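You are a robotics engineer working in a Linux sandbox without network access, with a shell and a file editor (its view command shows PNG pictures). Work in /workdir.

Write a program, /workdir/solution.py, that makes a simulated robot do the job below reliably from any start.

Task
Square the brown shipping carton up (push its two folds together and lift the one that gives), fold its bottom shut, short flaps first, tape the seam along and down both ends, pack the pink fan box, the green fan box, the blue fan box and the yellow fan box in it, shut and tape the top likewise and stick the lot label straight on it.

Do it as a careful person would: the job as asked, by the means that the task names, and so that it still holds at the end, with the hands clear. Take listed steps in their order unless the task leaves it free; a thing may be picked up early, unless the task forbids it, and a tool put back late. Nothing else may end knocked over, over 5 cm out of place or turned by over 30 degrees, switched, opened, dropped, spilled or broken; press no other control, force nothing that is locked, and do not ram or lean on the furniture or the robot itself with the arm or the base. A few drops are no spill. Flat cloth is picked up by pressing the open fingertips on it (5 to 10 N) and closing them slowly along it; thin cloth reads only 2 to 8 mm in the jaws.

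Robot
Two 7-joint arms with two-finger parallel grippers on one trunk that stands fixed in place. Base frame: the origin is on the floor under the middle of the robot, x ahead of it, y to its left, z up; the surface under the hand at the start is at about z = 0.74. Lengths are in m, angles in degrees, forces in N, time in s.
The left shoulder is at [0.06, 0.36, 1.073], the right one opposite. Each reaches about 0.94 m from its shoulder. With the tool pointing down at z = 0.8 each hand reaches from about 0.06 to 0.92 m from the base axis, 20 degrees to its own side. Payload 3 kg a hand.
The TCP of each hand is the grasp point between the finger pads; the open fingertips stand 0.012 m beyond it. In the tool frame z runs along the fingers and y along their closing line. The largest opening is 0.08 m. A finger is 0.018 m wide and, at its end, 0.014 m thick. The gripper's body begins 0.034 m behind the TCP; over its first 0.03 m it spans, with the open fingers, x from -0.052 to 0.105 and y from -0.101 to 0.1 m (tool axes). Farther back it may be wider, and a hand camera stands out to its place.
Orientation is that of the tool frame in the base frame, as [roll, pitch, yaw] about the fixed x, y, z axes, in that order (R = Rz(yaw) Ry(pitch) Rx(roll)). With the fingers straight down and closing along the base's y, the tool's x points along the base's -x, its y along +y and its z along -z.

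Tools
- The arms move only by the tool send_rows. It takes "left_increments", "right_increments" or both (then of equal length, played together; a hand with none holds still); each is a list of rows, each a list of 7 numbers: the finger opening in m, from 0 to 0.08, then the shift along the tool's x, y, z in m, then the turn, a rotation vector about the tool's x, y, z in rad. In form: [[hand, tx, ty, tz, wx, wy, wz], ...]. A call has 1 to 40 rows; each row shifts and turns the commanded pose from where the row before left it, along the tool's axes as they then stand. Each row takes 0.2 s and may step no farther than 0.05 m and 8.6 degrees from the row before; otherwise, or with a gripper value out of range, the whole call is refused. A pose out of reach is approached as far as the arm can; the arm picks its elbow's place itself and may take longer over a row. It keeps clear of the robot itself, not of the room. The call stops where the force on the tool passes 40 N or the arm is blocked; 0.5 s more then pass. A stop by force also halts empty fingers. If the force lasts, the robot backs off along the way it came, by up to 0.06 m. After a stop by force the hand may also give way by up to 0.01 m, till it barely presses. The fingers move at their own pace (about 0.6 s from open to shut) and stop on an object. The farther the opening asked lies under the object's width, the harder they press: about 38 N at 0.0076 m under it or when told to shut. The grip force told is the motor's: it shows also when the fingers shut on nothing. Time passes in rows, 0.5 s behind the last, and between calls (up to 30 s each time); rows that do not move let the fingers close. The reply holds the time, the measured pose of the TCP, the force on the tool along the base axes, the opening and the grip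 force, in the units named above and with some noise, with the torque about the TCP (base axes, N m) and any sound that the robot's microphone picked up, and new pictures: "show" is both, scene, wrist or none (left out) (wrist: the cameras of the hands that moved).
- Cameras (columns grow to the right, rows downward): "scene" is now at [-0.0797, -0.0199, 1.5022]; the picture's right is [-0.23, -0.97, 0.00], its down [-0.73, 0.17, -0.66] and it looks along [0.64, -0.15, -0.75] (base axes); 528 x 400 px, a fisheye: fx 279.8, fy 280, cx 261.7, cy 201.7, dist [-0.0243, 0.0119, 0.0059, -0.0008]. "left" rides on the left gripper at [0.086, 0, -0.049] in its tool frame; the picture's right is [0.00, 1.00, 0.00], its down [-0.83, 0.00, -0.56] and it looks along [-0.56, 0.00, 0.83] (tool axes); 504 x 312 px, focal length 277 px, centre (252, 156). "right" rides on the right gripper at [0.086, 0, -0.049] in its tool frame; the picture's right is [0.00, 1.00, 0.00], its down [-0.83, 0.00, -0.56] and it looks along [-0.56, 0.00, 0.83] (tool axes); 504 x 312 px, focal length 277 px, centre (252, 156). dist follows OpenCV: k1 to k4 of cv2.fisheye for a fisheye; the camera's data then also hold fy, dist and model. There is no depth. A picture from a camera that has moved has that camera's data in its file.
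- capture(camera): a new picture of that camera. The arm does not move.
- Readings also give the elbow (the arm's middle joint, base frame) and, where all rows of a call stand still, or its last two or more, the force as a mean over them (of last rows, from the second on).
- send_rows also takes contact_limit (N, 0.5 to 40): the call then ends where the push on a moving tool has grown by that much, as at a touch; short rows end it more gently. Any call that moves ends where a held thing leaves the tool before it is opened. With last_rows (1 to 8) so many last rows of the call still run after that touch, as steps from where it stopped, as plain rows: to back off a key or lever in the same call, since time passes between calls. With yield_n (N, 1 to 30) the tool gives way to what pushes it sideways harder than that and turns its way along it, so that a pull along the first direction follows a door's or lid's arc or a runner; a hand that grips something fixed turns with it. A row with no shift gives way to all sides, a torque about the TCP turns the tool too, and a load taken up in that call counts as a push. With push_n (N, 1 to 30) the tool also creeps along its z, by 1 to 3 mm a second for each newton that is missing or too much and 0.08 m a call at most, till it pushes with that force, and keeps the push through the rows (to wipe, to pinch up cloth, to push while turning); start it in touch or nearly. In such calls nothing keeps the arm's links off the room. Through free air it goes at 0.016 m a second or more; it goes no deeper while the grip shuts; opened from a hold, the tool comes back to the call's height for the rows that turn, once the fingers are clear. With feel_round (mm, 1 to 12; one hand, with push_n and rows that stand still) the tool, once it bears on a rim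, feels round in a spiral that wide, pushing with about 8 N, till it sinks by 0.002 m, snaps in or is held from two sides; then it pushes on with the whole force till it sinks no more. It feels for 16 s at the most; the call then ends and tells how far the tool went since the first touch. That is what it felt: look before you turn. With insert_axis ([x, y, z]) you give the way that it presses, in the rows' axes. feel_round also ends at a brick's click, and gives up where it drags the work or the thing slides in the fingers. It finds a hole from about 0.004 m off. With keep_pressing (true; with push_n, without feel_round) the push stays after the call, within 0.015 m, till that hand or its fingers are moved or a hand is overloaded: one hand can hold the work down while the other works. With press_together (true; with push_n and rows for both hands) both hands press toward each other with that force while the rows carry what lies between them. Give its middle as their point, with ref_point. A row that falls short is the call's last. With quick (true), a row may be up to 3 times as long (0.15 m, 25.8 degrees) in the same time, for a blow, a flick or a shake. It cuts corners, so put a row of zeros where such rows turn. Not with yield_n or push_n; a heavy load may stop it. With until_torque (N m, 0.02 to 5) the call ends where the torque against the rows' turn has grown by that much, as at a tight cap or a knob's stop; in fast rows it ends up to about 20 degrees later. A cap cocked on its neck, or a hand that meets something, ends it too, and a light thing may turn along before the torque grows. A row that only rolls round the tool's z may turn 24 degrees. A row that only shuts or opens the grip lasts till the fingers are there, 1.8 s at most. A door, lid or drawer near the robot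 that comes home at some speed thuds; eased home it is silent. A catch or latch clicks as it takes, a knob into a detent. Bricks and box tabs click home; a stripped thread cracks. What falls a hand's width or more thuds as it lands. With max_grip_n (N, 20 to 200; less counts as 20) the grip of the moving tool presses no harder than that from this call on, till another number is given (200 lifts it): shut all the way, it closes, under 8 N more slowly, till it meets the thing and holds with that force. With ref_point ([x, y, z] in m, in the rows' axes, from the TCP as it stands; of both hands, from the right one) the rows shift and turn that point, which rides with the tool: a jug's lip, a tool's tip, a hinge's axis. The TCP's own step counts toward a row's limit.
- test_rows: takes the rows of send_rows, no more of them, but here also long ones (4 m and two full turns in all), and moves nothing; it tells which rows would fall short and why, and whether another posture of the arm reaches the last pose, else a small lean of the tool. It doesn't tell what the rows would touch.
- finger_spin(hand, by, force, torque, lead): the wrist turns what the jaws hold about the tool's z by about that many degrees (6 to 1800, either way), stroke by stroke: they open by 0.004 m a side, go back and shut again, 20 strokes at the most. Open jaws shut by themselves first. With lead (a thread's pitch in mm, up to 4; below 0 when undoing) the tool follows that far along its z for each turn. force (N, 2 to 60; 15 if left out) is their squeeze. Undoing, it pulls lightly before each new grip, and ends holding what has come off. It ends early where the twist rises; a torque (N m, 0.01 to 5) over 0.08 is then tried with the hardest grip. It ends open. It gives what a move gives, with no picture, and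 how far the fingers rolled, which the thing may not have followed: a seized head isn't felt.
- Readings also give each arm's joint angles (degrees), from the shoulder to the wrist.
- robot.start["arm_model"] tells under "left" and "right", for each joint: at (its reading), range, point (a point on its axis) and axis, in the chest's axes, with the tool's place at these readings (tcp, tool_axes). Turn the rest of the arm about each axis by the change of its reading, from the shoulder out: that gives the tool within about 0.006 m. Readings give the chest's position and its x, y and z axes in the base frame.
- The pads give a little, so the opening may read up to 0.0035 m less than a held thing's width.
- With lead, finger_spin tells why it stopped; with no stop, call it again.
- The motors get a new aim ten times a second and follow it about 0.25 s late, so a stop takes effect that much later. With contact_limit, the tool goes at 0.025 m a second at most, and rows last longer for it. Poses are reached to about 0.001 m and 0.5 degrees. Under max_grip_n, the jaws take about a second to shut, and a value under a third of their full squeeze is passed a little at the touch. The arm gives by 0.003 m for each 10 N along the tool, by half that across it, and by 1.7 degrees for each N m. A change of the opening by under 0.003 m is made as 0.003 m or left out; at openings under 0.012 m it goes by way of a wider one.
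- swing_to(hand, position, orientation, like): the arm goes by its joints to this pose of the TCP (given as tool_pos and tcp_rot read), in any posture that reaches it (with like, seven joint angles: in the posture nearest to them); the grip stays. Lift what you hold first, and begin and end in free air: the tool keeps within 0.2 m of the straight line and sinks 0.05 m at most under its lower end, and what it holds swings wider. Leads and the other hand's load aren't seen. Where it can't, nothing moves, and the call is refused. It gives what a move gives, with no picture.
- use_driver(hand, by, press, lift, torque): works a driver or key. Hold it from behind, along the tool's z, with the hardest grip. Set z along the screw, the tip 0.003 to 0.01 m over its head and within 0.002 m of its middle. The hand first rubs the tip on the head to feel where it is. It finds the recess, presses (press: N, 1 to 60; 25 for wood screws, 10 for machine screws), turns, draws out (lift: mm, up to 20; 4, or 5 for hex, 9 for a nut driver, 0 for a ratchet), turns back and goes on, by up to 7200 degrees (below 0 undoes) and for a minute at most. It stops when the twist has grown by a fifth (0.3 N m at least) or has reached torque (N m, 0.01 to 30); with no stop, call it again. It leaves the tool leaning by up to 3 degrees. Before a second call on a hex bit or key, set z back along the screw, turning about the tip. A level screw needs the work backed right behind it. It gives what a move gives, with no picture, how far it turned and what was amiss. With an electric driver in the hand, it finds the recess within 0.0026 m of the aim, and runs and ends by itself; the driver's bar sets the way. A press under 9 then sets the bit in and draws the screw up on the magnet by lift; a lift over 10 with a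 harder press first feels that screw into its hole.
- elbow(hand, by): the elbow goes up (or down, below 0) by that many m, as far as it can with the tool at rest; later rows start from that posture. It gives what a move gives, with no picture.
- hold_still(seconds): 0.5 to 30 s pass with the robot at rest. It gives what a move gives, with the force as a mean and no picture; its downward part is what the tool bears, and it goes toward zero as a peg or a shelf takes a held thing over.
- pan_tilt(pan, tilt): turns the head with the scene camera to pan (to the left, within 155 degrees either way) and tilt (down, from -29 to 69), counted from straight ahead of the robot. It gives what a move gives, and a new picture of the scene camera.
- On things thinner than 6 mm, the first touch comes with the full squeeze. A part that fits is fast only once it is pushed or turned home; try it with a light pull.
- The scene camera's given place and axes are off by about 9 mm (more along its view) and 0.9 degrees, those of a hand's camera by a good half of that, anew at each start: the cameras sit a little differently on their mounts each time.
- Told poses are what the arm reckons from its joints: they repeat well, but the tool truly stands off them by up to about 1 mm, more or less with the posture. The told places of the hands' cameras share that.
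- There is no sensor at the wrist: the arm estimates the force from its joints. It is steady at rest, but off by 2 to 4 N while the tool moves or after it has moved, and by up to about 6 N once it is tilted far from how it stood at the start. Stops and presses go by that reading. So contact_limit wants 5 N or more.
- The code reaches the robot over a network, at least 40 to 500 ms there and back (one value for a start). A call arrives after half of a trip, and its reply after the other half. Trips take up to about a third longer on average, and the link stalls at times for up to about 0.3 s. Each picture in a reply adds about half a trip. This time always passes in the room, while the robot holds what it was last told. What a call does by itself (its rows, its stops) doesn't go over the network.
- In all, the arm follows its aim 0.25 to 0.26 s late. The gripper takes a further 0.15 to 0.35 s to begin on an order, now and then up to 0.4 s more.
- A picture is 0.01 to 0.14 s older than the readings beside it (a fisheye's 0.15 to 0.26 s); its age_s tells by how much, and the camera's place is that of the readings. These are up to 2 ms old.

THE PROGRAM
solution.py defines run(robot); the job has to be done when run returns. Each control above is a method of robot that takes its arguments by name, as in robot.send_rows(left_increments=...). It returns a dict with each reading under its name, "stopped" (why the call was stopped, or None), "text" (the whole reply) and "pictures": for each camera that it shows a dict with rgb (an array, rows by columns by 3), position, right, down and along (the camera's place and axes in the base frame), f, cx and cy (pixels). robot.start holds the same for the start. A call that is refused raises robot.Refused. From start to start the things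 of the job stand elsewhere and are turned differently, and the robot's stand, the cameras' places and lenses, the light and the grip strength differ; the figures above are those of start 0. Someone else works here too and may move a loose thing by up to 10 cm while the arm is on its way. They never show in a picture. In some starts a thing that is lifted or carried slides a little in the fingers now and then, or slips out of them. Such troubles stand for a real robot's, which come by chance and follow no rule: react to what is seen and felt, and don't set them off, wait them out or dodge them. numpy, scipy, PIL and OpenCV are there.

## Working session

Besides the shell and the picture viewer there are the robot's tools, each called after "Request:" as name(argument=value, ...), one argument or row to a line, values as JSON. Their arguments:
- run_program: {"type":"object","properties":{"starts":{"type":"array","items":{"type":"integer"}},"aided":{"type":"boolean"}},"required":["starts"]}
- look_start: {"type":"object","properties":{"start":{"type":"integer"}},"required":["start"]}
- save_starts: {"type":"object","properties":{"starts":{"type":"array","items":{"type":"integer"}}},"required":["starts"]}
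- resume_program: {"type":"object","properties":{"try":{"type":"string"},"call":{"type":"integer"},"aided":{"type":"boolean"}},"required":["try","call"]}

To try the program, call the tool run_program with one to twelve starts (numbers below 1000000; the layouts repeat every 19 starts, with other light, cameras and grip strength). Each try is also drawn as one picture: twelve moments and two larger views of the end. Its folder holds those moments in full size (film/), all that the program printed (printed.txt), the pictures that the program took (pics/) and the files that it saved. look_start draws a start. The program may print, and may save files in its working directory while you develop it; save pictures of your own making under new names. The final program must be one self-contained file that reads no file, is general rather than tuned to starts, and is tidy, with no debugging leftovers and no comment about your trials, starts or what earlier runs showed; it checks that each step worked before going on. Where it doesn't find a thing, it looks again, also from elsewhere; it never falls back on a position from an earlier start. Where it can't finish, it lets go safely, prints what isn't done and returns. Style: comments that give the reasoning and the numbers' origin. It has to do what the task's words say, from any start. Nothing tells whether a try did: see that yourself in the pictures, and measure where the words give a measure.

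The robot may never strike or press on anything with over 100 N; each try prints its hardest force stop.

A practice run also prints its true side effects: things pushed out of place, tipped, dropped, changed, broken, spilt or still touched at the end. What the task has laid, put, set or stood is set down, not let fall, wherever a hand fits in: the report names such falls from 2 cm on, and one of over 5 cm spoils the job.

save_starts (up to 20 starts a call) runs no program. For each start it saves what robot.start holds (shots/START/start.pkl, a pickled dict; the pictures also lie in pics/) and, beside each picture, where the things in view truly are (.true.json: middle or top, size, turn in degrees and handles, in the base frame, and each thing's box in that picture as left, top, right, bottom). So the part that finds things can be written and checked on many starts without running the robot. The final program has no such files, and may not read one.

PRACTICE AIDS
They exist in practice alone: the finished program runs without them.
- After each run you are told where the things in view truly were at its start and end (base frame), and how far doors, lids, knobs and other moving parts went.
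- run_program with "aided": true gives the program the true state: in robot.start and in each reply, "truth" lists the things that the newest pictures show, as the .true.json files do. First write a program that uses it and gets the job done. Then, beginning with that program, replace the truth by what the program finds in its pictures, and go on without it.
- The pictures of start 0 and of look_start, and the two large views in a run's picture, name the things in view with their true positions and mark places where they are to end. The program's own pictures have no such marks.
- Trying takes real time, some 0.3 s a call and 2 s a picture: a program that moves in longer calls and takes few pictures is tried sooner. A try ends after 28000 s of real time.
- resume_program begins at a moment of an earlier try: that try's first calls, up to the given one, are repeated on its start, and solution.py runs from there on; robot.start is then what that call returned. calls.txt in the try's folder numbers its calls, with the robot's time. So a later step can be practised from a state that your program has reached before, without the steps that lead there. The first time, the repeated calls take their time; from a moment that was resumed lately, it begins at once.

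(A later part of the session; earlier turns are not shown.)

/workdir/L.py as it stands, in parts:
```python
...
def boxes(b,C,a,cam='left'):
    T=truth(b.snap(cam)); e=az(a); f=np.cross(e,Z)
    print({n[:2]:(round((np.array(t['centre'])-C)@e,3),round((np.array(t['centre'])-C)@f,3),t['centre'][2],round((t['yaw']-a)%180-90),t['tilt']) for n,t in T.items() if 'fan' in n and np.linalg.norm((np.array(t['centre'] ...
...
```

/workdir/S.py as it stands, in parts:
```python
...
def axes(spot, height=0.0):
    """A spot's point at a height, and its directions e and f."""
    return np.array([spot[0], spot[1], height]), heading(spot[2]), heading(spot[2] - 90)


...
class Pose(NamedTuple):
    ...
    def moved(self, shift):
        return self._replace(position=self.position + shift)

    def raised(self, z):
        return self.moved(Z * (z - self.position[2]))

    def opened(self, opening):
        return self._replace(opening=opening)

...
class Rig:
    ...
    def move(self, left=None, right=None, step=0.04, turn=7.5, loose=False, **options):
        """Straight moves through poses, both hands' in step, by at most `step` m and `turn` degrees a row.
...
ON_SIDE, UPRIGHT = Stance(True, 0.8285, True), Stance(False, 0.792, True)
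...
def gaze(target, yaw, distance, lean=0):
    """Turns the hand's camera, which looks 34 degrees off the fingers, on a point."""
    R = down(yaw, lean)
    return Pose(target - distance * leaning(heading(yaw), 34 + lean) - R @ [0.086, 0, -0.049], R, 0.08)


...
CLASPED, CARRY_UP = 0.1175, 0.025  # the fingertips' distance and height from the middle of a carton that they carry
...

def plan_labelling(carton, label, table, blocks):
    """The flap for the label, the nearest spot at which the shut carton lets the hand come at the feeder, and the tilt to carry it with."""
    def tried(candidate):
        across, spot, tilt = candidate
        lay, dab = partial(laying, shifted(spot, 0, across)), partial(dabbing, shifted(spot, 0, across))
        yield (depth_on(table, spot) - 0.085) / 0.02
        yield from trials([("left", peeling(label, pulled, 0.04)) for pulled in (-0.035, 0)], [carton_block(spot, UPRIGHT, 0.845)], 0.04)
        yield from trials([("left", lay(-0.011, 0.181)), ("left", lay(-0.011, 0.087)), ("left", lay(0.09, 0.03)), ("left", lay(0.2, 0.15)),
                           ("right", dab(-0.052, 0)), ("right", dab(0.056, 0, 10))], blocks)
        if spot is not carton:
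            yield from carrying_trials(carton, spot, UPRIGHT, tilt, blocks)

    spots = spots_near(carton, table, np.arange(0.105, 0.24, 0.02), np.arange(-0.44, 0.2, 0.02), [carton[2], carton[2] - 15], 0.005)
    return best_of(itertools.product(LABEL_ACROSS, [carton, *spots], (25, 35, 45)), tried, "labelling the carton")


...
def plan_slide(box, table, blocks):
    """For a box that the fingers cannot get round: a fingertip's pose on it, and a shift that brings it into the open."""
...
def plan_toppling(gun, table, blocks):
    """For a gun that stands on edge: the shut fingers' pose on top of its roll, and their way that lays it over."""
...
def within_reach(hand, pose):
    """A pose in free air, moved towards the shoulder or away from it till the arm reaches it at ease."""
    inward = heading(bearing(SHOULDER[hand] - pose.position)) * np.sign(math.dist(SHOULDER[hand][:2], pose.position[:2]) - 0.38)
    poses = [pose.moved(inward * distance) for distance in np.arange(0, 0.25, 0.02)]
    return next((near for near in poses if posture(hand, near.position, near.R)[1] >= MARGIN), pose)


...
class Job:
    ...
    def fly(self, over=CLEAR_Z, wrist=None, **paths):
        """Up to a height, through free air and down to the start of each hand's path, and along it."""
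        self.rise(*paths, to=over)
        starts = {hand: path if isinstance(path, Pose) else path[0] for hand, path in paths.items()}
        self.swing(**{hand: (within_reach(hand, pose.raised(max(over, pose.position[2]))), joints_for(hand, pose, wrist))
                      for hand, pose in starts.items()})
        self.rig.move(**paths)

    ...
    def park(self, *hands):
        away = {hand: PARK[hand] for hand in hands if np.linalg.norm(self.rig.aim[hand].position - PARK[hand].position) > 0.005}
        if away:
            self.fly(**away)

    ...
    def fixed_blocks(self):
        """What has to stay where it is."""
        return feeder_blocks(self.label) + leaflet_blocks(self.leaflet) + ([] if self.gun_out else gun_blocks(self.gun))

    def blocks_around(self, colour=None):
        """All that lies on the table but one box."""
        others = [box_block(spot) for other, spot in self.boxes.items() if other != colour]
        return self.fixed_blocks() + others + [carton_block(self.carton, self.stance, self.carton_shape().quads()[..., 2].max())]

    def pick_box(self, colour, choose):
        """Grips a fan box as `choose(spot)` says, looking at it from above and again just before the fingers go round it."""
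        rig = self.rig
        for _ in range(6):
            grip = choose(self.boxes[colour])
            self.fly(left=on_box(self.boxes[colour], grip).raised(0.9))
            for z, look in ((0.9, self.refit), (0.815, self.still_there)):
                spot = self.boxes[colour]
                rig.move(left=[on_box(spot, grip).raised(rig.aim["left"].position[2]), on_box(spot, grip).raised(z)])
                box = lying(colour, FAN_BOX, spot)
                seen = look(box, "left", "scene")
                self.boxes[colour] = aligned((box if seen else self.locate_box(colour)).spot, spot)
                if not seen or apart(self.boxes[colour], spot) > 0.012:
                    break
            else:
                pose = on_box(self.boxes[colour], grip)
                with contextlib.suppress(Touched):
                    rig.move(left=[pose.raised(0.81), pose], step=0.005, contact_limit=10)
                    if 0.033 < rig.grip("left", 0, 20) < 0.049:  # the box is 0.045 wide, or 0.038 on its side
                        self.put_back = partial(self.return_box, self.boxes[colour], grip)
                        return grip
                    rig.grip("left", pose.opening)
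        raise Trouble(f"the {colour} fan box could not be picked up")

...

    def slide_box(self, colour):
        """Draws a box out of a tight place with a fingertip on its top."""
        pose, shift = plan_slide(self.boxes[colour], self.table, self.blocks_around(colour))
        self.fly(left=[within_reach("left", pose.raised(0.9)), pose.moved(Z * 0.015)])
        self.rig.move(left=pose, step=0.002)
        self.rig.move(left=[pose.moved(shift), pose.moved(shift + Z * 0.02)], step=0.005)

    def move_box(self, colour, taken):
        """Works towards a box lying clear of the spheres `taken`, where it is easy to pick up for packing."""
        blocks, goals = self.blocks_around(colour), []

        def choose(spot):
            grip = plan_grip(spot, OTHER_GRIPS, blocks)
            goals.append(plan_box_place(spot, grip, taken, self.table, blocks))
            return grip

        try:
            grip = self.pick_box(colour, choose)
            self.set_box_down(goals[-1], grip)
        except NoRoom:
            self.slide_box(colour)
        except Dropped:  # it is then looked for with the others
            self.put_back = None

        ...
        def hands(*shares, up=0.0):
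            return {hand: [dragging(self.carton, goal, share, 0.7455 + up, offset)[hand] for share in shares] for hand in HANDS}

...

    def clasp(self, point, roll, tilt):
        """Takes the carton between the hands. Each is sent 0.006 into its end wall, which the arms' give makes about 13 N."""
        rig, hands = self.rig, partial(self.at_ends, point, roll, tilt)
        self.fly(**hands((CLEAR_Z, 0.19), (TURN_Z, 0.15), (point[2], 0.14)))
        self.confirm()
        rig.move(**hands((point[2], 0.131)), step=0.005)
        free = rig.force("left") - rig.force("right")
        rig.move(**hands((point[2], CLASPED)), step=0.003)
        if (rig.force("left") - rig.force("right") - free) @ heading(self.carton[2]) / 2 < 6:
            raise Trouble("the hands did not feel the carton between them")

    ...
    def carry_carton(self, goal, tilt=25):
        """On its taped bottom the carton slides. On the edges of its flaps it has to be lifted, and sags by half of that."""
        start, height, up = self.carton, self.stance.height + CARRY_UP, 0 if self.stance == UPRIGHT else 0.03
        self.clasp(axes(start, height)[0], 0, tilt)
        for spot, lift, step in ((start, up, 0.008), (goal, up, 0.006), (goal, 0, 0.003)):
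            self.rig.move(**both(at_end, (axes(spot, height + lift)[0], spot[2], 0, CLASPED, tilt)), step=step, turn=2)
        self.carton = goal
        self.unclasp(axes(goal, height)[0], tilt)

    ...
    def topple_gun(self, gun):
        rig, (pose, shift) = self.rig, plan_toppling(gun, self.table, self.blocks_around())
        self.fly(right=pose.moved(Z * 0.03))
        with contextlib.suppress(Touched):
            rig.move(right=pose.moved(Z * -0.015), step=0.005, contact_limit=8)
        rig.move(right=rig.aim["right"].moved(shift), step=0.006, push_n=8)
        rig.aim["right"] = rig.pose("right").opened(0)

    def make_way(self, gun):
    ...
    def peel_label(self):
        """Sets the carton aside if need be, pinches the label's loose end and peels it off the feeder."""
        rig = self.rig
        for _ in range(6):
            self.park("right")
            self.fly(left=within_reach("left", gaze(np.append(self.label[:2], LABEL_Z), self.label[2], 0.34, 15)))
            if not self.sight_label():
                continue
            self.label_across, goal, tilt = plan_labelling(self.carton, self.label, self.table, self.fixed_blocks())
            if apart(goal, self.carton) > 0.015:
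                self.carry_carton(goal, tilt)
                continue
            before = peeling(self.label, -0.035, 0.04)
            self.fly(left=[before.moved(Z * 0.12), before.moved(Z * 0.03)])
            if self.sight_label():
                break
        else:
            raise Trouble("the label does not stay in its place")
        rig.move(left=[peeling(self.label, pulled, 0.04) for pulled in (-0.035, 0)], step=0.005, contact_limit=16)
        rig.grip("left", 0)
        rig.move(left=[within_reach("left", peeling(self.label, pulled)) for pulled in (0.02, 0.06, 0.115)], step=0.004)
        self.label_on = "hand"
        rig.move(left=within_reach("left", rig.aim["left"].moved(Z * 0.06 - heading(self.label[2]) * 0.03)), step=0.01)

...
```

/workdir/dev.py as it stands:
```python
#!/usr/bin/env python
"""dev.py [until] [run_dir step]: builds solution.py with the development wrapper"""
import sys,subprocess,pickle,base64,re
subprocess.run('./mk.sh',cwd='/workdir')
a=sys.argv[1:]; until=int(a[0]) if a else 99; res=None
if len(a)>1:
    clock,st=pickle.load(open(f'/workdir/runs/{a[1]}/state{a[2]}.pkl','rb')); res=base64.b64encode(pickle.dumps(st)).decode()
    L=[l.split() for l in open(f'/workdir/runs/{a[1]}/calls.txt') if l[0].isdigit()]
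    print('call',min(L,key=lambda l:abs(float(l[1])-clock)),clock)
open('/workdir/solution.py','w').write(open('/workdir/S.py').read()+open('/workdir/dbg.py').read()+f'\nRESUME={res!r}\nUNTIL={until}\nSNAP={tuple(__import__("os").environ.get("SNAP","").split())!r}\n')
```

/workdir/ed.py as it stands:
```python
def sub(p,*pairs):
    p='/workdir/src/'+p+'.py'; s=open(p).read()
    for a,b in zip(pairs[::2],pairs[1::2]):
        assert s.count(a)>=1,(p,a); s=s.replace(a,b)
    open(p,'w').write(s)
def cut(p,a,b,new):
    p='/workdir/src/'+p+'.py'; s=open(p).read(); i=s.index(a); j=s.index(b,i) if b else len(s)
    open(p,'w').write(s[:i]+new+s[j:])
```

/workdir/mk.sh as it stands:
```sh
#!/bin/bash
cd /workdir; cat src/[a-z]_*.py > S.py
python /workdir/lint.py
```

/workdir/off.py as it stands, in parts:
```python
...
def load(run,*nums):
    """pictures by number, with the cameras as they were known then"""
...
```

```bash
cd /workdir && cat off.py | head -40; python - <<'E'
import pickle,numpy as np
c,st=pickle.load(open('runs/132_start135/state15.pkl','rb'))
print({k:v for k,v in st[1].items()})
E
grep -c . runs/132_start135/log.txt; for r in runs/13[12]_*; do echo $r; awk '/^STEP 15/{f=1} f' $r/log.txt | grep "carry_carton\|^STEP 15\|FIT card" | cut -c1-150 | sed 's/J\[[^]]*\]//g' | head -7; done 2>/dev/null | grep -B3 -A4 carry_carton | cut -c1-170 | head -120
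```

```text
from S import *
import pickle,glob,json
np.set_printoptions(precision=4, suppress=True, linewidth=200)
def start_pics(s):
    st=pickle.load(open(f'/workdir/shots/{s}/start.pkl','rb'))
    sp=np.concatenate([arm_spheres(h,st[h+'_joint angles']) for h in HANDS]+[hand_spheres(np.array(st[h+'_tool_pos']),down(0),0.08) for h in HANDS])
    return {n:Picture(Camera(n),d,sp) for n,d in st['pictures'].items()}
def run_pics(d,cams=None,sel='*'):
    cams=cams or {n:Camera(n) for n in('scene','left','right')}; out=[]
    for f in sorted(glob.glob(f'{d}/p{sel}_*.pkl')):
        k=pickle.load(open(f,'rb')); sp=np.concatenate([arm_spheres(h,k['joints'][h]) for h in HANDS]+[hand_spheres(*k['pose'][h]) for h in HANDS])
        p=Picture(cams[k['name']],k['data'],sp); p.k=k; p.tag=f.split('/')[-1][:-4]; t=k['truth'] or []
        p.truth={x['name']:x for x in (t['things'] if isinstance(t,dict) else t)}; out.append(p)
    return out,cams
def draw(p,things,sc=2,extra=(),crop=None,edges=True):
    im=cv2.resize(p.data['rgb'][:,:,::-1],None,fx=sc,fy=sc,interpolation=cv2.INTER_CUBIC)
    cl=cv2.resize(p.clear,None,fx=sc,fy=sc,interpolation=cv2.INTER_NEAREST); im[cl==0]=im[cl==0]*0.6
    T=lambda uv:np.int32(((uv+0.5)*sc-0.5)*8)
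    for t in things:
        for q in t.quads():
            r=(q[:,None]+(np.roll(q,-1,0)-q)[:,None]*np.arange(4)[:,None]/4).reshape(-1,3); cv2.polylines(im,[T(p.project(r))],True,(255,255,0),1,cv2.LINE_AA,3)
        if edges and t.colour!='dark':
            n,E=outline(t,p,0.006)
            if E:
                for uv in E[4]: cv2.circle(im,tuple(int(v) for v in T(uv)),8,(0,0,255),-1,cv2.LINE_AA,3)
    for P in extra: cv2.polylines(im,[T(p.project(P))],False,(0,255,0),1,cv2.LINE_AA,3)
    if crop: im=im[int(crop[1]*sc):int(crop[3]*sc),int(crop[0]*sc):int(crop[2]*sc)]
    cv2.putText(im,getattr(p,'tag',''),(3,14),0,0.5,(0,255,255),1)
    return im
def mont(ims,cols,out='/workdir/v/a.png'):
    H=max(i.shape[0] for i in ims);W=max(i.shape[1] for i in ims); rows=-(-len(ims)//cols); M=np.zeros((rows*H,cols*W,3),np.uint8)
    for k,i in enumerate(ims): M[k//cols*H:k//cols*H+i.shape[0],k%cols*W:k%cols*W+i.shape[1]]=i
    cv2.imwrite(out,M)
def load(run,*nums):
    """pictures by number, with the cameras as they were known then"""
    out=[]
    for n in nums:
        f=glob.glob(f'/workdir/runs/{run}/p{n:03d}_*.pkl')[0]; k=pickle.load(open(f,'rb'))
        c=Camera(k['name']); c.cast,c.error=k['cams'][k['name']]
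        sp=np.concatenate([arm_spheres(h,k['joints'][h]) for h in HANDS]+[hand_spheres(*k['pose'][h]) for h in HANDS])
{'table': array([0.468, 0.338, 0.   ]), 'carton': array([ 0.57407695, -0.18353412, 87.63159149]), 'gun': array([ 0.68375057, -0.67759274, 18.04173019]), 'label': array([7.73464425e-01, 2.05172848e-03, 2.48539166e+01]), 'leaflet': array([ 0.89094238, -0.39878415, -0.01064626]), 'work': array([ 0.578, -0.18 , 90.   ]), 'boxes': {}, 'offered': 'yellow', 'stance': (False, 0.792, True), 'skew': np.float64(-0.7777000552778632), 'flaps': array([87.00986366, 88.55512741, 84.12105686, 90.        ]), 'gun_home': array([ 0.68896689, -0.67227183, 18.33412402]), 'gun_out': False, 'hold': array([ 8.41382748e+01, -1.35043777e-01,  1.44967895e-03]), 'label_on': 'feeder', 'label_across': None}
1182
runs/131_start102
STEP 15 stick the label on 1749.9 cpu 33 carton [ 0.5423 -0.2021 72.1843] work [ 0.538 -0.2   75.   ]
FIT card ['p200_s'] [ 0.5426 -0.2013 72.2206 -2.4312 88.7025 89.9876 90.     89.9816] m0.99 n227 | true [0.627, -0.226, 0.792] -107.0 90 bbf=90.0 btf=
  1789.0 send_ carry_carton>clasp:1939 L [ 0.584 -0.062  0.824] F[-1  2 -2] o0.020  R [ 0.498 -0.342  0.822] F[ 0 -3  0]
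  1790.7 send_ carry_carton>clasp:1941 L [ 0.582 -0.07   0.823] F[ 3 10 -3] o0.020  R [ 0.501 -0.335  0.822] F[ -1 -15  
  1791.5 send_ peel_label>carry_carton:1977 L [ 0.582 -0.07   0.823] F[ 3 10 -3] o0.020  R [ 0.501 -0.335  0.822] F[ -1 
  1800.2 send_ peel_label>carry_carton:1977 L [0.535 0.16  0.824] F[ 3  7 -1] o0.020  R [ 0.453 -0.104  0.822] F[ -3 -12
  1801.3 send_ peel_label>carry_carton:1977 L [0.532 0.172 0.824] F[ 3  4 -2] o0.020  R [ 0.451 -0.092  0.822] F[ -1 -11
runs/131_start110
runs/131_start114
runs/131_start115
STEP 15 stick the label on 1211.1 cpu 13 carton [ 0.4792 -0.1641 77.1341] work [ 0.488 -0.16  80.   ]
FIT card ['p131_s'] [ 0.4785 -0.1643 77.2964 -2.1784 87.8903 89.9786 86.5653 89.9415] m0.99 n248 | true [0.566, -0.181, 0.792] -103.0 90 bbf=90.0 btf=
  1236.8 send_ carry_carton>clasp:1939 L [ 0.509 -0.022  0.824] F[-2  1  1] o0.019  R [ 0.445 -0.304  0.822] F[0 4 2] o0
  1238.4 send_ carry_carton>clasp:1941 L [ 0.509 -0.028  0.823] F[-1 13  1] o0.019  R [ 0.448 -0.299  0.822] F[-2 -9  2]
  1239.2 send_ peel_label>carry_carton:1977 L [ 0.509 -0.028  0.823] F[-1 12  1] o0.019  R [ 0.448 -0.299  0.822] F[-2 -
  1245.8 send_ peel_label>carry_carton:1977 L [ 0.514 -0.203  0.823] F[ 0 14  1] o0.019  R [ 0.451 -0.473  0.822] F[-4 -
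  1246.6 send_ peel_label>carry_carton:1977 L [ 0.515 -0.204  0.824] F[ 0 14  0] o0.019  R [ 0.451 -0.473  0.822] F[-3 -
runs/131_start116
STEP 15 stick the label on 1362.9 cpu 14 carton [ 0.5975 -0.1615 87.578 ] work [ 0.598 -0.16  90.   ]
FIT card ['p141_s'] [ 0.5972 -0.1617 87.681  -2.4261 87.9905 89.9956 89.7243 89.9997] m1.00 n218 | true [0.684, -0.162, 0.792] -92.0 90 bbf=90.0 btf=9
  1390.6 send_ carry_carton>clasp:1939 L [ 0.601 -0.015  0.824] F[3 1 0] o0.019  R [ 0.591 -0.307  0.822] F[ 1 -1 -2] o0
  1392.3 send_ carry_carton>clasp:1941 L [ 0.602 -0.023  0.822] F[ 2  8 -1] o0.019  R [ 0.592 -0.301  0.822] F[  0 -14  
  1393.2 send_ peel_label>carry_carton:1977 L [ 0.602 -0.023  0.822] F[ 2 10 -1] o0.019  R [ 0.592 -0.301  0.822] F[  0 
  1399.3 send_ peel_label>carry_carton:1977 L [ 0.599 -0.18   0.823] F[ 2 14 -2] o0.019  R [ 0.587 -0.457  0.822] F[ 1 -8 -2] o
  1400.3 send_ peel_label>carry_carton:1977 L [ 0.599 -0.18   0.823] F[ 2 13 -2] o0.019  R [ 0.587 -0.457  0.822] F[ 1 -9 -3] o
runs/131_start119
STEP 15 stick the label on 1369.3 cpu 13 carton [ 0.5975 -0.1689 82.4981] work [ 0.598 -0.16  85.   ]
FIT card ['p141_s'] [ 0.5968 -0.1671 82.7726 -3.2202 89.1957 90.     86.192  89.995 ] m0.98 n235 | true [0.684, -0.177, 0.792] -98.0 90 bbf=90.0 btf=9
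  1398.1 send_ carry_carton>clasp:1939 L [ 0.615 -0.024  0.824] F[-5  2  0] o0.021  R [ 0.58  -0.315  0.823] F[ 2 -2  4]
  1399.8 send_ carry_carton>clasp:1941 L [ 0.616 -0.031  0.823] F[-4 11  2] o0.020  R [ 0.581 -0.306  0.823] F[  0 -12  
  1400.8 send_ peel_label>carry_carton:1977 L [ 0.616 -0.031  0.823] F[-4 11  2] o0.020  R [ 0.581 -0.306  0.823] F[  0 
  1402.7 send_ peel_label>carry_carton:1977 L [ 0.612 -0.061  0.824] F[-2 13  2] o0.021  R [ 0.577 -0.336  0.823] F[  0 
  1403.7 send_ peel_label>carry_carton:1977 L [ 0.612 -0.061  0.823] F[-2 13  1] o0.021  R [ 0.577 -0.336  0.823] F[  0 
runs/131_start122
STEP 15 stick the label on 1484.9 cpu 17 carton [ 0.573  -0.1819 78.5339] work [ 0.5696 -0.18   80.    ]
FIT card ['p165_s'] [ 0.5726 -0.1816 78.5401 -2.1634 88.7572 88.5105 90.     89.9776] m1.00 n239 | true [0.657, -0.196, 0.792] -102.0 90 bbf=90.0 btf=
  1511.5 send_ carry_carton>clasp:1939 L [ 0.599 -0.039  0.823] F[-1 -1 -2] o0.019  R [ 0.545 -0.324  0.822] F[0 0 0] o0
  1513.1 send_ carry_carton>clasp:1941 L [ 0.6   -0.046  0.823] F[ 1 10 -2] o0.019  R [ 0.547 -0.318  0.822] F[ -2 -14  
  1513.9 send_ peel_label>carry_carton:1977 L [ 0.6   -0.046  0.823] F[ 2 10 -2] o0.019  R [ 0.547 -0.318  0.822] F[ -1 
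  1522.6 send_ peel_label>carry_carton:1977 L [0.572 0.193 0.823] F[ 3  7 -3] o0.019  R [ 0.518 -0.079  0.82 ] F[ -3 -15
  1524.0 send_ peel_label>carry_carton:1977 L [0.569 0.217 0.822] F[ 2 10 -2] o0.019  R [ 0.516 -0.055  0.82 ] F[ -3 -16
runs/131_start124
runs/131_start130
runs/131_start131
runs/131_start42
--
runs/132_start133
STEP 15 stick the label on 1588.5 cpu 34 carton [ 0.5796 -0.0771 76.6038] work [ 0.568 -0.18  80.   ]
FIT card ['p171_s'] [ 0.5796 -0.0775 76.2484 -2.0205 89.6342 89.9947 85.5684 89.9808] m1.00 n217 | true [0.665, -0.094, 0.792] -104.0 90 bbf=90.0 btf=
  1616.5 send_ carry_carton>clasp:1977 L [0.61  0.064 0.824] F[-1  2  2] o0.020  R [ 0.546 -0.219  0.822] F[ 1  3 -1] o0
  1618.2 send_ carry_carton>clasp:1979 L [0.61  0.058 0.823] F[ 2 12  3] o0.020  R [ 0.549 -0.212  0.822] F[ 0 -7 -2] o0
  1619.1 send_ peel_label>carry_carton:2015 L [0.61  0.058 0.823] F[ 2 12  3] o0.020  R [ 0.549 -0.212  0.822] F[ 0 -7 -
  1623.8 send_ peel_label>carry_carton:2015 L [0.591 0.174 0.824] F[2 9 3] o0.020  R [ 0.532 -0.096  0.82 ] F[ -1 -10  -
  1624.7 send_ peel_label>carry_carton:2015 L [0.591 0.174 0.824] F[ 2 10  3] o0.020  R [ 0.532 -0.096  0.821] F[ -1 -10
runs/132_start134
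STEP 15 stick the label on 1276.9 cpu 13 carton [ 0.4796 -0.1585 78.2876] work [ 0.4874 -0.16   80.    ]
FIT card ['p131_s'] [ 0.4789 -0.159  78.0602 -2.8957 88.7279 89.9998 90.     90.0076] m1.00 n239 | true [0.567, -0.174, 0.792] -102.0 90 bbf=90.0 btf=
  1306.2 send_ carry_carton>clasp:1977 L [ 0.507 -0.014  0.824] F[-1  2  0] o0.019  R [ 0.45  -0.301  0.823] F[ 2 -1  4]
  1307.9 send_ carry_carton>clasp:1979 L [ 0.507 -0.022  0.824] F[ 1 12 -2] o0.019  R [ 0.452 -0.294  0.823] F[  0 -14  
  1308.8 send_ peel_label>carry_carton:2015 L [ 0.507 -0.022  0.824] F[ 1 13 -2] o0.019  R [ 0.452 -0.294  0.823] F[  0 
  1315.4 send_ peel_label>carry_carton:2015 L [ 0.527 -0.194  0.824] F[ 5 15 -1] o0.019  R [ 0.404 -0.441  0.822] F[-2 -8  3] o
  1316.3 send_ peel_label>carry_carton:2015 L [ 0.527 -0.194  0.824] F[ 4 15 -1] o0.019  R [ 0.404 -0.441  0.822] F[-3 -8  3] o
runs/132_start135
STEP 15 stick the label on 1442.4 cpu 15 carton [ 0.5741 -0.1835 87.6316] work [ 0.578 -0.18  90.   ]
FIT card ['p146_s'] [ 0.5744 -0.1832 87.9288 -1.0056 87.0589 88.5532 84.3745 89.956 ] m0.99 n244 | true [0.662, -0.185, 0.792] -92.0 90 bbf=90.0 btf=9
  1473.5 send_ carry_carton>clasp:1977 L [ 0.578 -0.037  0.823] F[2 1 1] o0.021  R [ 0.569 -0.33   0.822] F[-2  2  2] o0
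  1475.3 send_ carry_carton>clasp:1979 L [ 0.58  -0.045  0.823] F[ 1 12  0] o0.021  R [ 0.57  -0.322  0.823] F[-1 -8  1]
  1476.4 send_ peel_label>carry_carton:2015 L [ 0.58  -0.045  0.823] F[ 1 11  0] o0.021  R [ 0.57  -0.322  0.823] F[-1 -
  1481.8 send_ peel_label>carry_carton:2015 L [ 0.599 -0.181  0.821] F[ 1 14  0] o0.021  R [ 0.589 -0.457  0.822] F[ 0 -6  2] o
  1482.8 send_ peel_label>carry_carton:2015 L [ 0.599 -0.181  0.821] F[ 1 13  0] o0.021  R [ 0.588 -0.457  0.822] F[ 0 -6  2] o
runs/132_start136
STEP 15 stick the label on 1938.7 cpu 71 carton [ 0.4669 -0.1977 78.4976] work [ 0.47 -0.2  80.  ]
FIT card ['p238_s'] [ 0.4672 -0.1976 78.2916 -2.0132 87.7513 89.981  89.4997 89.9701] m0.98 n281 | true [0.553, -0.213, 0.792] -101.0 90 bbf=90.2 btf=
FIT card ['p239_s', 'p240_l', 'p241_r'] [  0.4669  -0.1963  78.7291  -3.0916  88.9836 133.5054  92.7131 113.1208] m0.84 n619 | true [0.553, -0.211, 0.
--
runs/132_start138
STEP 15 stick the label on 1374.3 cpu 14 carton [ 0.5985 -0.1645 82.9488] work [ 0.598 -0.16  85.   ]
FIT card ['p137_s'] [ 0.5986 -0.1634 83.1921 -2.8899 88.5557 89.9894 85.6545 90.0024] m0.99 n270 | true [0.685, -0.172, 0.792] -97.0 90 bbf=90.0 btf=9
  1402.8 send_ carry_carton>clasp:1977 L [ 0.614 -0.019  0.824] F[-1  1  1] o0.020  R [ 0.58  -0.308  0.822] F[ 0 -3 -2]
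  1404.6 send_ carry_carton>clasp:1979 L [ 0.614 -0.027  0.823] F[ 0 12  1] o0.020  R [ 0.582 -0.302  0.822] F[ -2 -14  
  1405.6 send_ peel_label>carry_carton:2015 L [ 0.614 -0.027  0.823] F[ 1 12  0] o0.020  R [ 0.582 -0.302  0.822] F[ -3 
  1407.6 send_ peel_label>carry_carton:2015 L [ 0.61  -0.06   0.822] F[ 1 13  0] o0.020  R [ 0.577 -0.335  0.823] F[ -2 
  1408.6 send_ peel_label>carry_carton:2015 L [ 0.609 -0.06   0.822] F[ 1 13  1] o0.020  R [ 0.577 -0.335  0.823] F[-2 -
runs/132_start140
STEP 15 stick the label on 1356.1 cpu 14 carton [ 0.5354 -0.1982 73.1357] work [ 0.538 -0.2   75.   ]
FIT card ['p141_s'] [ 0.5356 -0.1979 72.7762 -2.6902 89.9614 89.999  89.9928 90.0182] m0.99 n229 | true [0.619, -0.222, 0.792] -107.0 90 bbf=90.0 btf=
  1384.8 send_ carry_carton>clasp:1977 L [ 0.576 -0.058  0.824] F[3 2 0] o0.020  R [ 0.493 -0.338  0.823] F[-2 -2 -1] o0
  1386.4 send_ carry_carton>clasp:1979 L [ 0.575 -0.066  0.823] F[ 3 10  0] o0.020  R [ 0.496 -0.331  0.823] F[ -6 -13  
  1387.3 send_ peel_label>carry_carton:2015 L [ 0.575 -0.066  0.823] F[ 3 10  0] o0.020  R [ 0.496 -0.331  0.823] F[ -6 
  1396.0 send_ peel_label>carry_carton:2015 L [0.533 0.168 0.824] F[ 6  6 -2] o0.021  R [ 0.454 -0.096  0.82 ] F[ -6 -10
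  1397.0 send_ peel_label>carry_carton:2015 L [0.532 0.173 0.824] F[8 6 0] o0.021  R [ 0.453 -0.09   0.821] F[ -6 -10  -
runs/132_start143
STEP 15 stick the label on 1217.2 cpu 14 carton [ 0.5656 -0.1819 77.8495] work [ 0.568 -0.18  80.   ]
FIT card ['p131_s'] [ 0.5653 -0.1816 77.7743 -2.3942 88.316  90.0007 89.629  89.8566] m1.00 n238 | true [0.652, -0.197, 0.792] -102.0 90 bbf=90.0 btf=
  1243.0 send_ carry_carton>clasp:1977 L [ 0.594 -0.04   0.823] F[0 1 2] o0.020  R [ 0.534 -0.323  0.823] F[1 0 0] o0.02
  1244.7 send_ carry_carton>clasp:1979 L [ 0.594 -0.046  0.823] F[ 2 12  2] o0.020  R [ 0.536 -0.318  0.823] F[ -2 -13  
  1245.5 send_ peel_label>carry_carton:2015 L [ 0.594 -0.046  0.823] F[ 2 12  2] o0.020  R [ 0.536 -0.318  0.823] F[ -2 
  1250.1 send_ peel_label>carry_carton:2015 L [ 0.592 -0.164  0.824] F[ 3 14  1] o0.020  R [ 0.533 -0.435  0.822] F[-2 -8  2] o
  1251.0 send_ peel_label>carry_carton:2015 L [ 0.592 -0.164  0.824] F[ 3 14  1] o0.020  R [ 0.533 -0.435  0.822] F[-2 -8  2] o
runs/132_start144
STEP 15 stick the label on 1312.9 cpu 15 carton [ 0.5149 -0.1808 83.0143] work [ 0.52 -0.18 85.  ]
FIT card ['p141_s'] [ 0.5155 -0.1801 83.4031 -2.3234 87.4236 89.9953 85.8771 89.9972] m0.98 n255 | true [0.6, -0.189, 0.792] -97.0 90 bbf=90.2 btf=90.
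  1339.0 send_ carry_carton>clasp:1977 L [ 0.531 -0.036  0.824] F[-3 -3  0] o0.020  R [ 0.498 -0.324  0.822] F[ 1 -2  1]
  1340.6 send_ carry_carton>clasp:1979 L [ 0.531 -0.043  0.823] F[-3 10 -1] o0.020  R [ 0.499 -0.318  0.822] F[ -1 -14  
  1341.5 send_ peel_label>carry_carton:2015 L [ 0.532 -0.043  0.823] F[-3 10 -1] o0.020  R [ 0.499 -0.318  0.823] F[  0 
  1344.1 send_ peel_label>carry_carton:2015 L [ 0.532 -0.101  0.823] F[-2 11 -1] o0.020  R [ 0.498 -0.376  0.823] F[-2 -
  1345.0 send_ peel_label>carry_carton:2015 L [ 0.532 -0.101  0.823] F[-2 10 -1] o0.020  R [ 0.498 -0.376  0.823] F[-2 -
runs/132_start148
STEP 15 stick the label on 1293.3 cpu 15 carton [ 0.5954 -0.1568 82.8241] work [ 0.5974 -0.16   85.    ]
FIT card ['p146_s'] [ 0.5958 -0.157  82.6564 -2.4796 88.4818 89.9876 85.7544 89.9912] m1.00 n264 | true [0.683, -0.165, 0.792] -97.0 90 bbf=90.0 btf=9
  1318.5 send_ carry_carton>clasp:1977 L [ 0.611 -0.011  0.824] F[1 1 1] o0.020  R [ 0.576 -0.301  0.822] F[-2  0  1] o0
  1320.0 send_ carry_carton>clasp:1979 L [ 0.611 -0.019  0.823] F[2 8 0] o0.020  R [ 0.579 -0.294  0.822] F[-2 -9  0] o0
  1320.8 send_ peel_label>carry_carton:2015 L [ 0.611 -0.019  0.823] F[2 8 0] o0.020  R [ 0.579 -0.294  0.822] F[-2 -9  
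  1326.2 send_ peel_label>carry_carton:2015 L [ 0.609 -0.16   0.821] F[ 2 10 -1] o0.020  R [ 0.577 -0.435  0.823] F[-1 -4  2] o
  1326.9 send_ peel_label>carry_carton:2015 L [ 0.608 -0.16   0.821] F[ 2  9 -1] o0.020  R [ 0.577 -0.435  0.823] F[-1 -4  2] o
runs/132_start149
STEP 15 stick the label on 2154.6 cpu 35 carton [ 0.4243 -0.1982 88.9545] work [ 0.428 -0.2   90.   ]
FIT card ['p231_s'] [ 0.4241 -0.1971 89.1274 -1.5758 85.6539 89.9986 84.3098 89.9306] m1.00 n214 | true [0.512, -0.198, 0.792] -91.0 90 bbf=90.2 btf=9
  2182.9 send_ carry_carton>clasp:1977 L [ 0.424 -0.053  0.824] F[0 0 1] o0.020  R [ 0.422 -0.344  0.825] F[ 0  2 -2] o0
```

View /workdir/runs/132_start135/film.png

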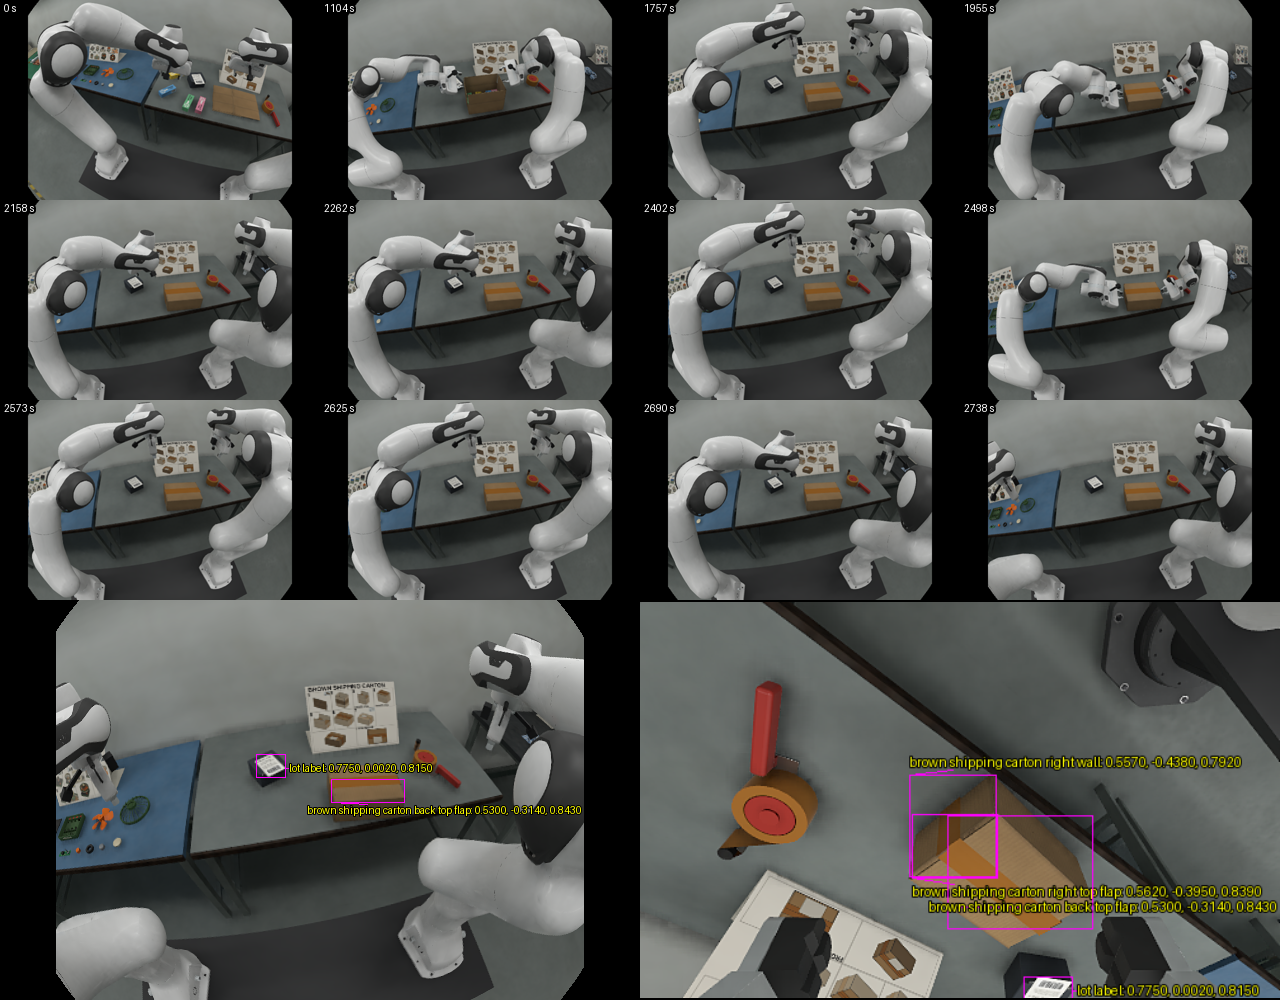

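```bash
cd /workdir && grep -n "STOP" runs/132_start136/log.txt | cut -c1-260; n=$(grep -n "passed its limit" runs/132_start136/log.txt | head -1 | cut -d: -f1); sed -n "$((n-14)),$((n+3))p" runs/132_start136/log.txt | cut -c1-250; grep -n "CLASPED\|CARRY_UP" src/e_poses.py; sed -n '/^def at_end/,/^$/p' src/e_poses.py
```

```text
55:  63.4 send_ move_box>slide_box:1856 L [0.603 0.102 0.792] F[-1 -1  0] o0.007 J[ 28  33  -4 123 -22  11  45]   STOP stopped in row 8 (left hand): the force on the tool passed its limit at 40 N (the readings are from after the stop); the commanded pose is no
620:  1253.2 send_ tape>tape_from_right:2325 R [ 0.581 -0.489  1.08 ] F[-1  2 -1] o0.000 J[-16   0   5 116  -9  68 -92]   STOP stopped in row 8 (right hand): the held thing left the tool; the commanded pose is now the measured one
669:  1351.4 send_ free_gun>topple_gun:2173 R [ 0.447 -0.47   0.86 ] F[1 1 0] o0.000 J[-14   1  -1 156   0  22  83]   STOP stopped in row 8 (right hand): the force on the tool changed by as much as was asked; the commanded pose now lies on the row's line, as f
749:  1534.1 send_ free_gun>shove_gun:2166 R [ 0.46  -0.516  0.77 ] F[ 0  2 -2] o0.035 J[-22  21   1 149   0  11 -22]   STOP stopped in row 21 (right hand): the force on the tool changed by as much as was asked; the commanded pose now lies on the row's line, a
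FIT gun ['p000_s', 'p001_l', 'p002_l'] [ 0.5811 -0.54   29.115 ] m0.86 n501 | true [0.581, -0.54, 0.769] 29.0 0 
FIT white ['p000_s', 'p001_l', 'p002_l'] [0.6835 0.0764 5.8611] m0.97 n193 | true [0.684, 0.078, 0.815] -84.0 0 
FIT pink ['p000_s', 'p001_l', 'p002_l'] [0.4371 0.0878 2.8036] m0.93 n363 | true [0.436, 0.089, 0.759] 3.0 0 
FIT green ['p000_s', 'p001_l', 'p002_l'] [  0.5977   0.1015 -98.749 ] m0.85 n276 | true [0.597, 0.103, 0.759] -99.0 0 
FIT blue ['p000_s', 'p001_l', 'p002_l'] [  0.5097   0.2075 -77.6479] m0.86 n236 | true [0.509, 0.209, 0.759] 102.0 0 
FIT yellow ['p000_s', 'p001_l', 'p002_l'] [  0.6491   0.3086 -28.8003] m0.64 n135 | true [0.648, 0.31, 0.759] 150.0 0 
FIT white ['p000_s'] [ 0.7966 -0.3004  3.5939] m0.72 n129 | true [0.684, 0.078, 0.815] -84.0 0 
STEP 1 square the carton up 46.6 cpu 4 carton [ 0.5081 -0.1958 87.1698] work None
FIT pink ['p007_s'] [0.4367 0.0882 3.466 ] m1.00 n66 | true [0.436, 0.089, 0.759] 3.0 0 
FIT green ['p007_s'] [ 0.5978  0.1022 81.9186] m0.81 n46 | true [0.597, 0.103, 0.759] -99.0 0 
FIT blue ['p007_s'] [  0.5095   0.2072 103.3806] m0.84 n58 | true [0.509, 0.209, 0.759] 102.0 0 
FIT yellow ['p007_s'] [  0.6487   0.3071 151.1492] m0.88 n49 | true [0.648, 0.31, 0.759] 150.0 0 
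  54.8 swing slide_box>fly:1659 L [0.604 0.102 1.1  ] F[ 0  1 -1] o0.080 J[ 19   1   8 116  -9  49  32]   
  61.0 send_ slide_box>fly:1661 L [0.603 0.102 0.804] F[-1 -1  0] o0.000 J[ 27  31  -3 124 -21  12  45]   
  63.4 send_ move_box>slide_box:1856 L [0.603 0.102 0.792] F[-1 -1  0] o0.007 J[ 28  33  -4 123 -22  11  45]   STOP stopped in row 8 (left hand): the force on the tool passed its limit at 40 N (the readings are from after the stop); the commanded pos
LETGO <run_path>.Trouble: a move ended early (stopped in row 8 (left hand): the force on the tool passed its limit at 40 N (the readings are from after the stop); the commanded pose is now the measured one) ['square_up:1929', 'make_room:1914', 'clear
  64.7 send_ attempt>let_go:1688 L [0.596 0.102 0.831] F[ 1  0 -1] o0.000 J[ 27  27  -2 126 -21  15  44]   
  66.9 send_ rise>glide:1645 L [0.595 0.102 1.1  ] F[ 0  0 -2] o0.000 J[ 24   0   4 118  -9  49  32]   
102:CLASPED, CARRY_UP = 0.1175, 0.025  # the fingertips' distance and height from the middle of a carton that they carry
def at_end(side, point, azimuth, roll, half, tilt=6):
    """Fingertips against an end wall, `half` from the middle. Rolling from -90 to 0 turns the near side up.
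```

```bash
cd /workdir && grep -h "slide_box" runs/13[012]_*/log.txt runs/12[5-9]_*/log.txt | grep -v "fly" | cut -c1-150 | head -30; sed -n '/^def at_end/,/^def turn_grips/p' src/e_poses.py; grep -n "^EDGE\|EDGE =" src/*.py
```

```text
  994.1 send_ move_box>slide_box:1819 L [0.814 0.071 0.792] F[ 2  2 -1] o0.001 J[22 63  0 64 -8 39 27]   STOP stopped in row 5 (left hand): the force 
LETGO <run_path>.Trouble: a move ended early (stopped in row 5 (left hand): the force on the tool passed its limit at 40 N (the readings are from afte
  1029.2 send_ move_box>slide_box:1819 L [0.818 0.071 0.792] F[2 3 4] o0.010 J[22 64  0 63 -8 39 27]   STOP stopped in row 5 (left hand): the force on
LETGO <run_path>.Trouble: a move ended early (stopped in row 5 (left hand): the force on the tool passed its limit at 40 N (the readings are from afte
  1062.5 send_ move_box>slide_box:1819 L [0.823 0.102 0.807] F[ 0  2 -2] o0.000 J[ 18  61   1  67 -10  38  26]   
LETGO <run_path>.NoRoom: there is no room for a finger on a fan box ['pack:2339', 'move_box:1834', 'slide_box:1817']
LETGO <run_path>.NoRoom: there is no room for a finger on a fan box ['pack:2339', 'move_box:1834', 'slide_box:1817']
LETGO <run_path>.NoRoom: there is no room for a finger on a fan box ['pack:2339', 'move_box:1834', 'slide_box:1817']
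LETGO <run_path>.NoRoom: there is no room for a finger on a fan box ['pack:2339', 'move_box:1834', 'slide_box:1817']
  63.4 send_ move_box>slide_box:1856 L [0.603 0.102 0.792] F[-1 -1  0] o0.007 J[ 28  33  -4 123 -22  11  45]   STOP stopped in row 8 (left hand): the 
  94.9 send_ move_box>slide_box:1856 L [0.598 0.1   0.79 ] F[-3  2  6] o0.000 J[ 24  34   1 116  -1  30  26]   
  99.1 send_ move_box>slide_box:1857 L [0.586 0.17  0.806] F[ 1 -1 -2] o0.000 J[ 18  28   1 125   0  27  20]   
  89.4 send_ move_box>slide_box:1856 L [0.626 0.094 0.79 ] F[-2  0  6] o0.000 J[ 30  38  -5 109   5  33  22]   
  92.2 send_ move_box>slide_box:1857 L [0.598 0.104 0.807] F[ 0  0 -1] o0.000 J[ 31  32  -5 117   5  32  22]   
  902.0 send_ move_box>slide_box:1774 L [0.654 0.224 0.808] F[-1  0 -2] o0.000 J[  14   33   -1  114    1   33 -108]   
  2030.3 send_ move_box>slide_box:1774 L [0.857 0.219 0.793] F[-1  1  0] o0.000 J[ 10  67  -3  56  19  49 -63]   STOP stopped in row 5 (left hand): th
LETGO <run_path>.Trouble: a move ended early (stopped in row 5 (left hand): the force on the tool passed its limit at 40 N (the readings are from afte
  2065.8 send_ move_box>slide_box:1774 L [0.863 0.269 0.808] F[ 0  2 -2] o0.000 J[  6  66  -3  56  20  52 -66]   
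  2086.3 send_ move_box>slide_box:1774 L [0.853 0.251 0.808] F[ 1  2 -2] o0.000 J[  8  62  -3  62  20  48 -66]   
  2105.8 send_ move_box>slide_box:1774 L [0.852 0.241 0.792] F[0 2 1] o0.000 J[  7  65  -1  60  18  48 -65]   STOP stopped in row 10 (left hand): the 
LETGO run_path>.Trouble: a move ended early (stopped in row 10 (left hand): the force on the tool passed its limit at 40 N (the readings are from afte
  2142.6 send_ move_box>slide_box:1774 L [0.868 0.25  0.807] F[-3  1 -1] o0.000 J[  7  68  -2  52  18  53 -64]   
  2162.8 send_ move_box>slide_box:1774 L [0.866 0.253 0.806] F[-1  2 -3] o0.000 J[  9  65   0  59 -13  46  47]   
  72.5 send_ move_box>slide_box:1774 L [0.612 0.201 0.807] F[0 1 0] o0.000 J[ 137  -50 -123  123  -84   39   72]   
  1897.6 send_ move_box>slide_box:1821 L [0.768 0.21  0.808] F[1 2 0] o0.000 J[ 9 50  4 82 -4 48 14]   
  72.4 send_ move_box>slide_box:1821 L [0.611 0.202 0.806] F[0 2 0] o0.000 J[ 136  -50 -122  123  -84   40   72]   
  905.2 send_ move_box>slide_box:1842 L [0.822 0.102 0.807] F[-2  2  0] o0.000 J[19 60  0 68 -7 38 25]   
def at_end(side, point, azimuth, roll, half, tilt=6):
    """Fingertips against an end wall, `half` from the middle. Rolling from -90 to 0 turns the near side up.

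    The left hand lags by 15 degrees, which lifts the far end of its body over the label feeder.
    """
    e = heading(azimuth)
    up = rot(e, roll - 15 * (side > 0)) @ Z
    tilt *= cosd(roll)
    R = frame(-side * e * cosd(tilt) - up * sind(tilt), up)
    return tip_at(point + side * e * half + up * EDGE, R, 0.02, EDGE)


class Turn(NamedTuple):
    """A quarter turn: the grip (towards the robot, up) from the carton's middle, and how far beyond the work spot it lands."""
    before: Stance
    after: Stance
    grip: tuple
    beyond: float
    tilt: float  # the hands rise to this as they set the carton down, to keep the wrists off the table's things


TURNS = (Turn(TUBE, BOTTOM_UP, (0.02, 0.061), 0, 6), Turn(BOTTOM_UP, ON_SIDE, (0.02, 0.0235), 0.043, 6),
         Turn(ON_SIDE, UPRIGHT, (0.028, 0.058), 0, 25))
TURN_Z = 1.02  # the carton's far corner swings 0.22 under the grip
CLASPED, CARRY_UP = 0.1175, 0.025  # the fingertips' distance and height from the middle of a carton that they carry


def landing(turn, work):
    return np.append(work[:2] + axes(work)[2][:2] * turn.beyond, work[2])


def turn_grips(turn, start, goal):
src/e_poses.py:6:EDGE = 0.009
```

```bash
cd /workdir && python - <<'E'
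from ed import *
sub('g_job','''    def clasp(self, point, roll, tilt):
        """Takes the carton between the hands. Each is sent 0.006 into its end wall, which the arms' give makes about 13 N."""''','''    def clasp(self, point, roll, tilt, half=CLASPED):
        """Takes the carton between the hands. Each is sent 0.006 into its end wall, which the arms' give makes about 12 N."""''',
'''        rig.move(**hands((point[2], CLASPED)), step=0.003)''','''        rig.move(**hands((point[2], half)), step=0.003)''',
'''        """On its taped bottom the carton slides. On the edges of its flaps it has to be lifted, and sags by half of that."""
        start, height, up = self.carton, self.stance.height + CARRY_UP, 0 if self.stance == UPRIGHT else 0.03
        self.clasp(axes(start, height)[0], 0, tilt)''','''        """On the edges of its flaps the carton has to be lifted, and sags by half of that. On its taped bottom it slides,
        but with the boxes in it takes 6 N to do so, which the fingertips pass on only when they squeeze with about 20 N.
        """
        start, height = self.carton, self.stance.height + CARRY_UP
        up, half = (0, CLASPED - 0.005) if self.stance == UPRIGHT else (0.03, CLASPED)
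        self.clasp(axes(start, height)[0], 0, tilt, half)''',
'''spot[2], 0, CLASPED, tilt)), step=step, turn=2)''','''spot[2], 0, half, tilt)), step=step, turn=2)''',
'''        for _ in range(6):
            self.park("right")
            self.fly(left=within_reach("left", gaze(''','''        for go in range(1, 7):
            self.park("right")
            self.fly(left=within_reach("left", gaze(''',
'''plan_labelling(self.carton, self.label, self.table, self.fixed_blocks())''','''plan_labelling(self.carton, self.label, self.table, self.fixed_blocks(), go)''',
'''    def slide_box(self, colour):
        """Draws a box out of a tight place with a fingertip on its top."""
        pose, shift = plan_slide(self.boxes[colour], self.table, self.blocks_around(colour))
        self.fly(left=[within_reach("left", pose.raised(0.9)), pose.moved(Z * 0.015)])
        self.rig.move(left=pose, step=0.002)
        self.rig.move(left=[pose.moved(shift), pose.moved(shift + Z * 0.02)], step=0.005)
''','''    def draw_along(self, hand, pose, shift):
        """Sets the shut fingers on top of a thing and draws it along under a light push."""
        rig = self.rig
        self.fly(**{hand: [within_reach(hand, pose.moved(Z * 0.1)), pose.moved(Z * 0.025)]})
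        with contextlib.suppress(Touched):
            rig.move(**{hand: pose.moved(Z * -0.015)}, step=0.003, contact_limit=8)
        rig.move(**{hand: rig.aim[hand].moved(shift)}, step=0.006, push_n=8)
        rig.aim[hand] = rig.pose(hand).opened(0)
''',
'''        except NoRoom:
            self.slide_box(colour)
''','''        except NoRoom:  # it lies too tight for the fingers
            self.draw_along("left", *plan_slide(self.boxes[colour], self.table, blocks))
''',
'''        rig, (pose, shift) = self.rig, plan_toppling(gun, self.table, self.blocks_around())
        self.fly(right=pose.moved(Z * 0.03))
        with contextlib.suppress(Touched):
            rig.move(right=pose.moved(Z * -0.015), step=0.005, contact_limit=8)
        rig.move(right=rig.aim["right"].moved(shift), step=0.006, push_n=8)
        rig.aim["right"] = rig.pose("right").opened(0)
''','''        self.draw_along("right", *plan_toppling(gun, self.table, self.blocks_around()))
''')
sub('f_plan','''def plan_labelling(carton, label, table, blocks):
    """The flap for the label, the nearest spot at which the shut carton lets the hand come at the feeder, and the tilt to carry it with."""
    def tried(candidate):
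        across, spot, tilt = candidate
''','''def plan_labelling(carton, label, table, blocks, patience):
    """The flap for the label, the nearest spot at which the shut carton lets the hand come at the feeder, and the tilt to carry
    it with. A carry may fall short, so leaving the carton where it is scores `patience` times as much.
    """
    def tried(candidate):
        return (score * (patience if candidate[1] is carton else 1) for score in scores(*candidate))

    def scores(across, spot, tilt):
''')
E
./dev.py 99 132_start135 15
```

```text
call ['623', '1442.4', 's', 'send_rows'] 1442.4
```

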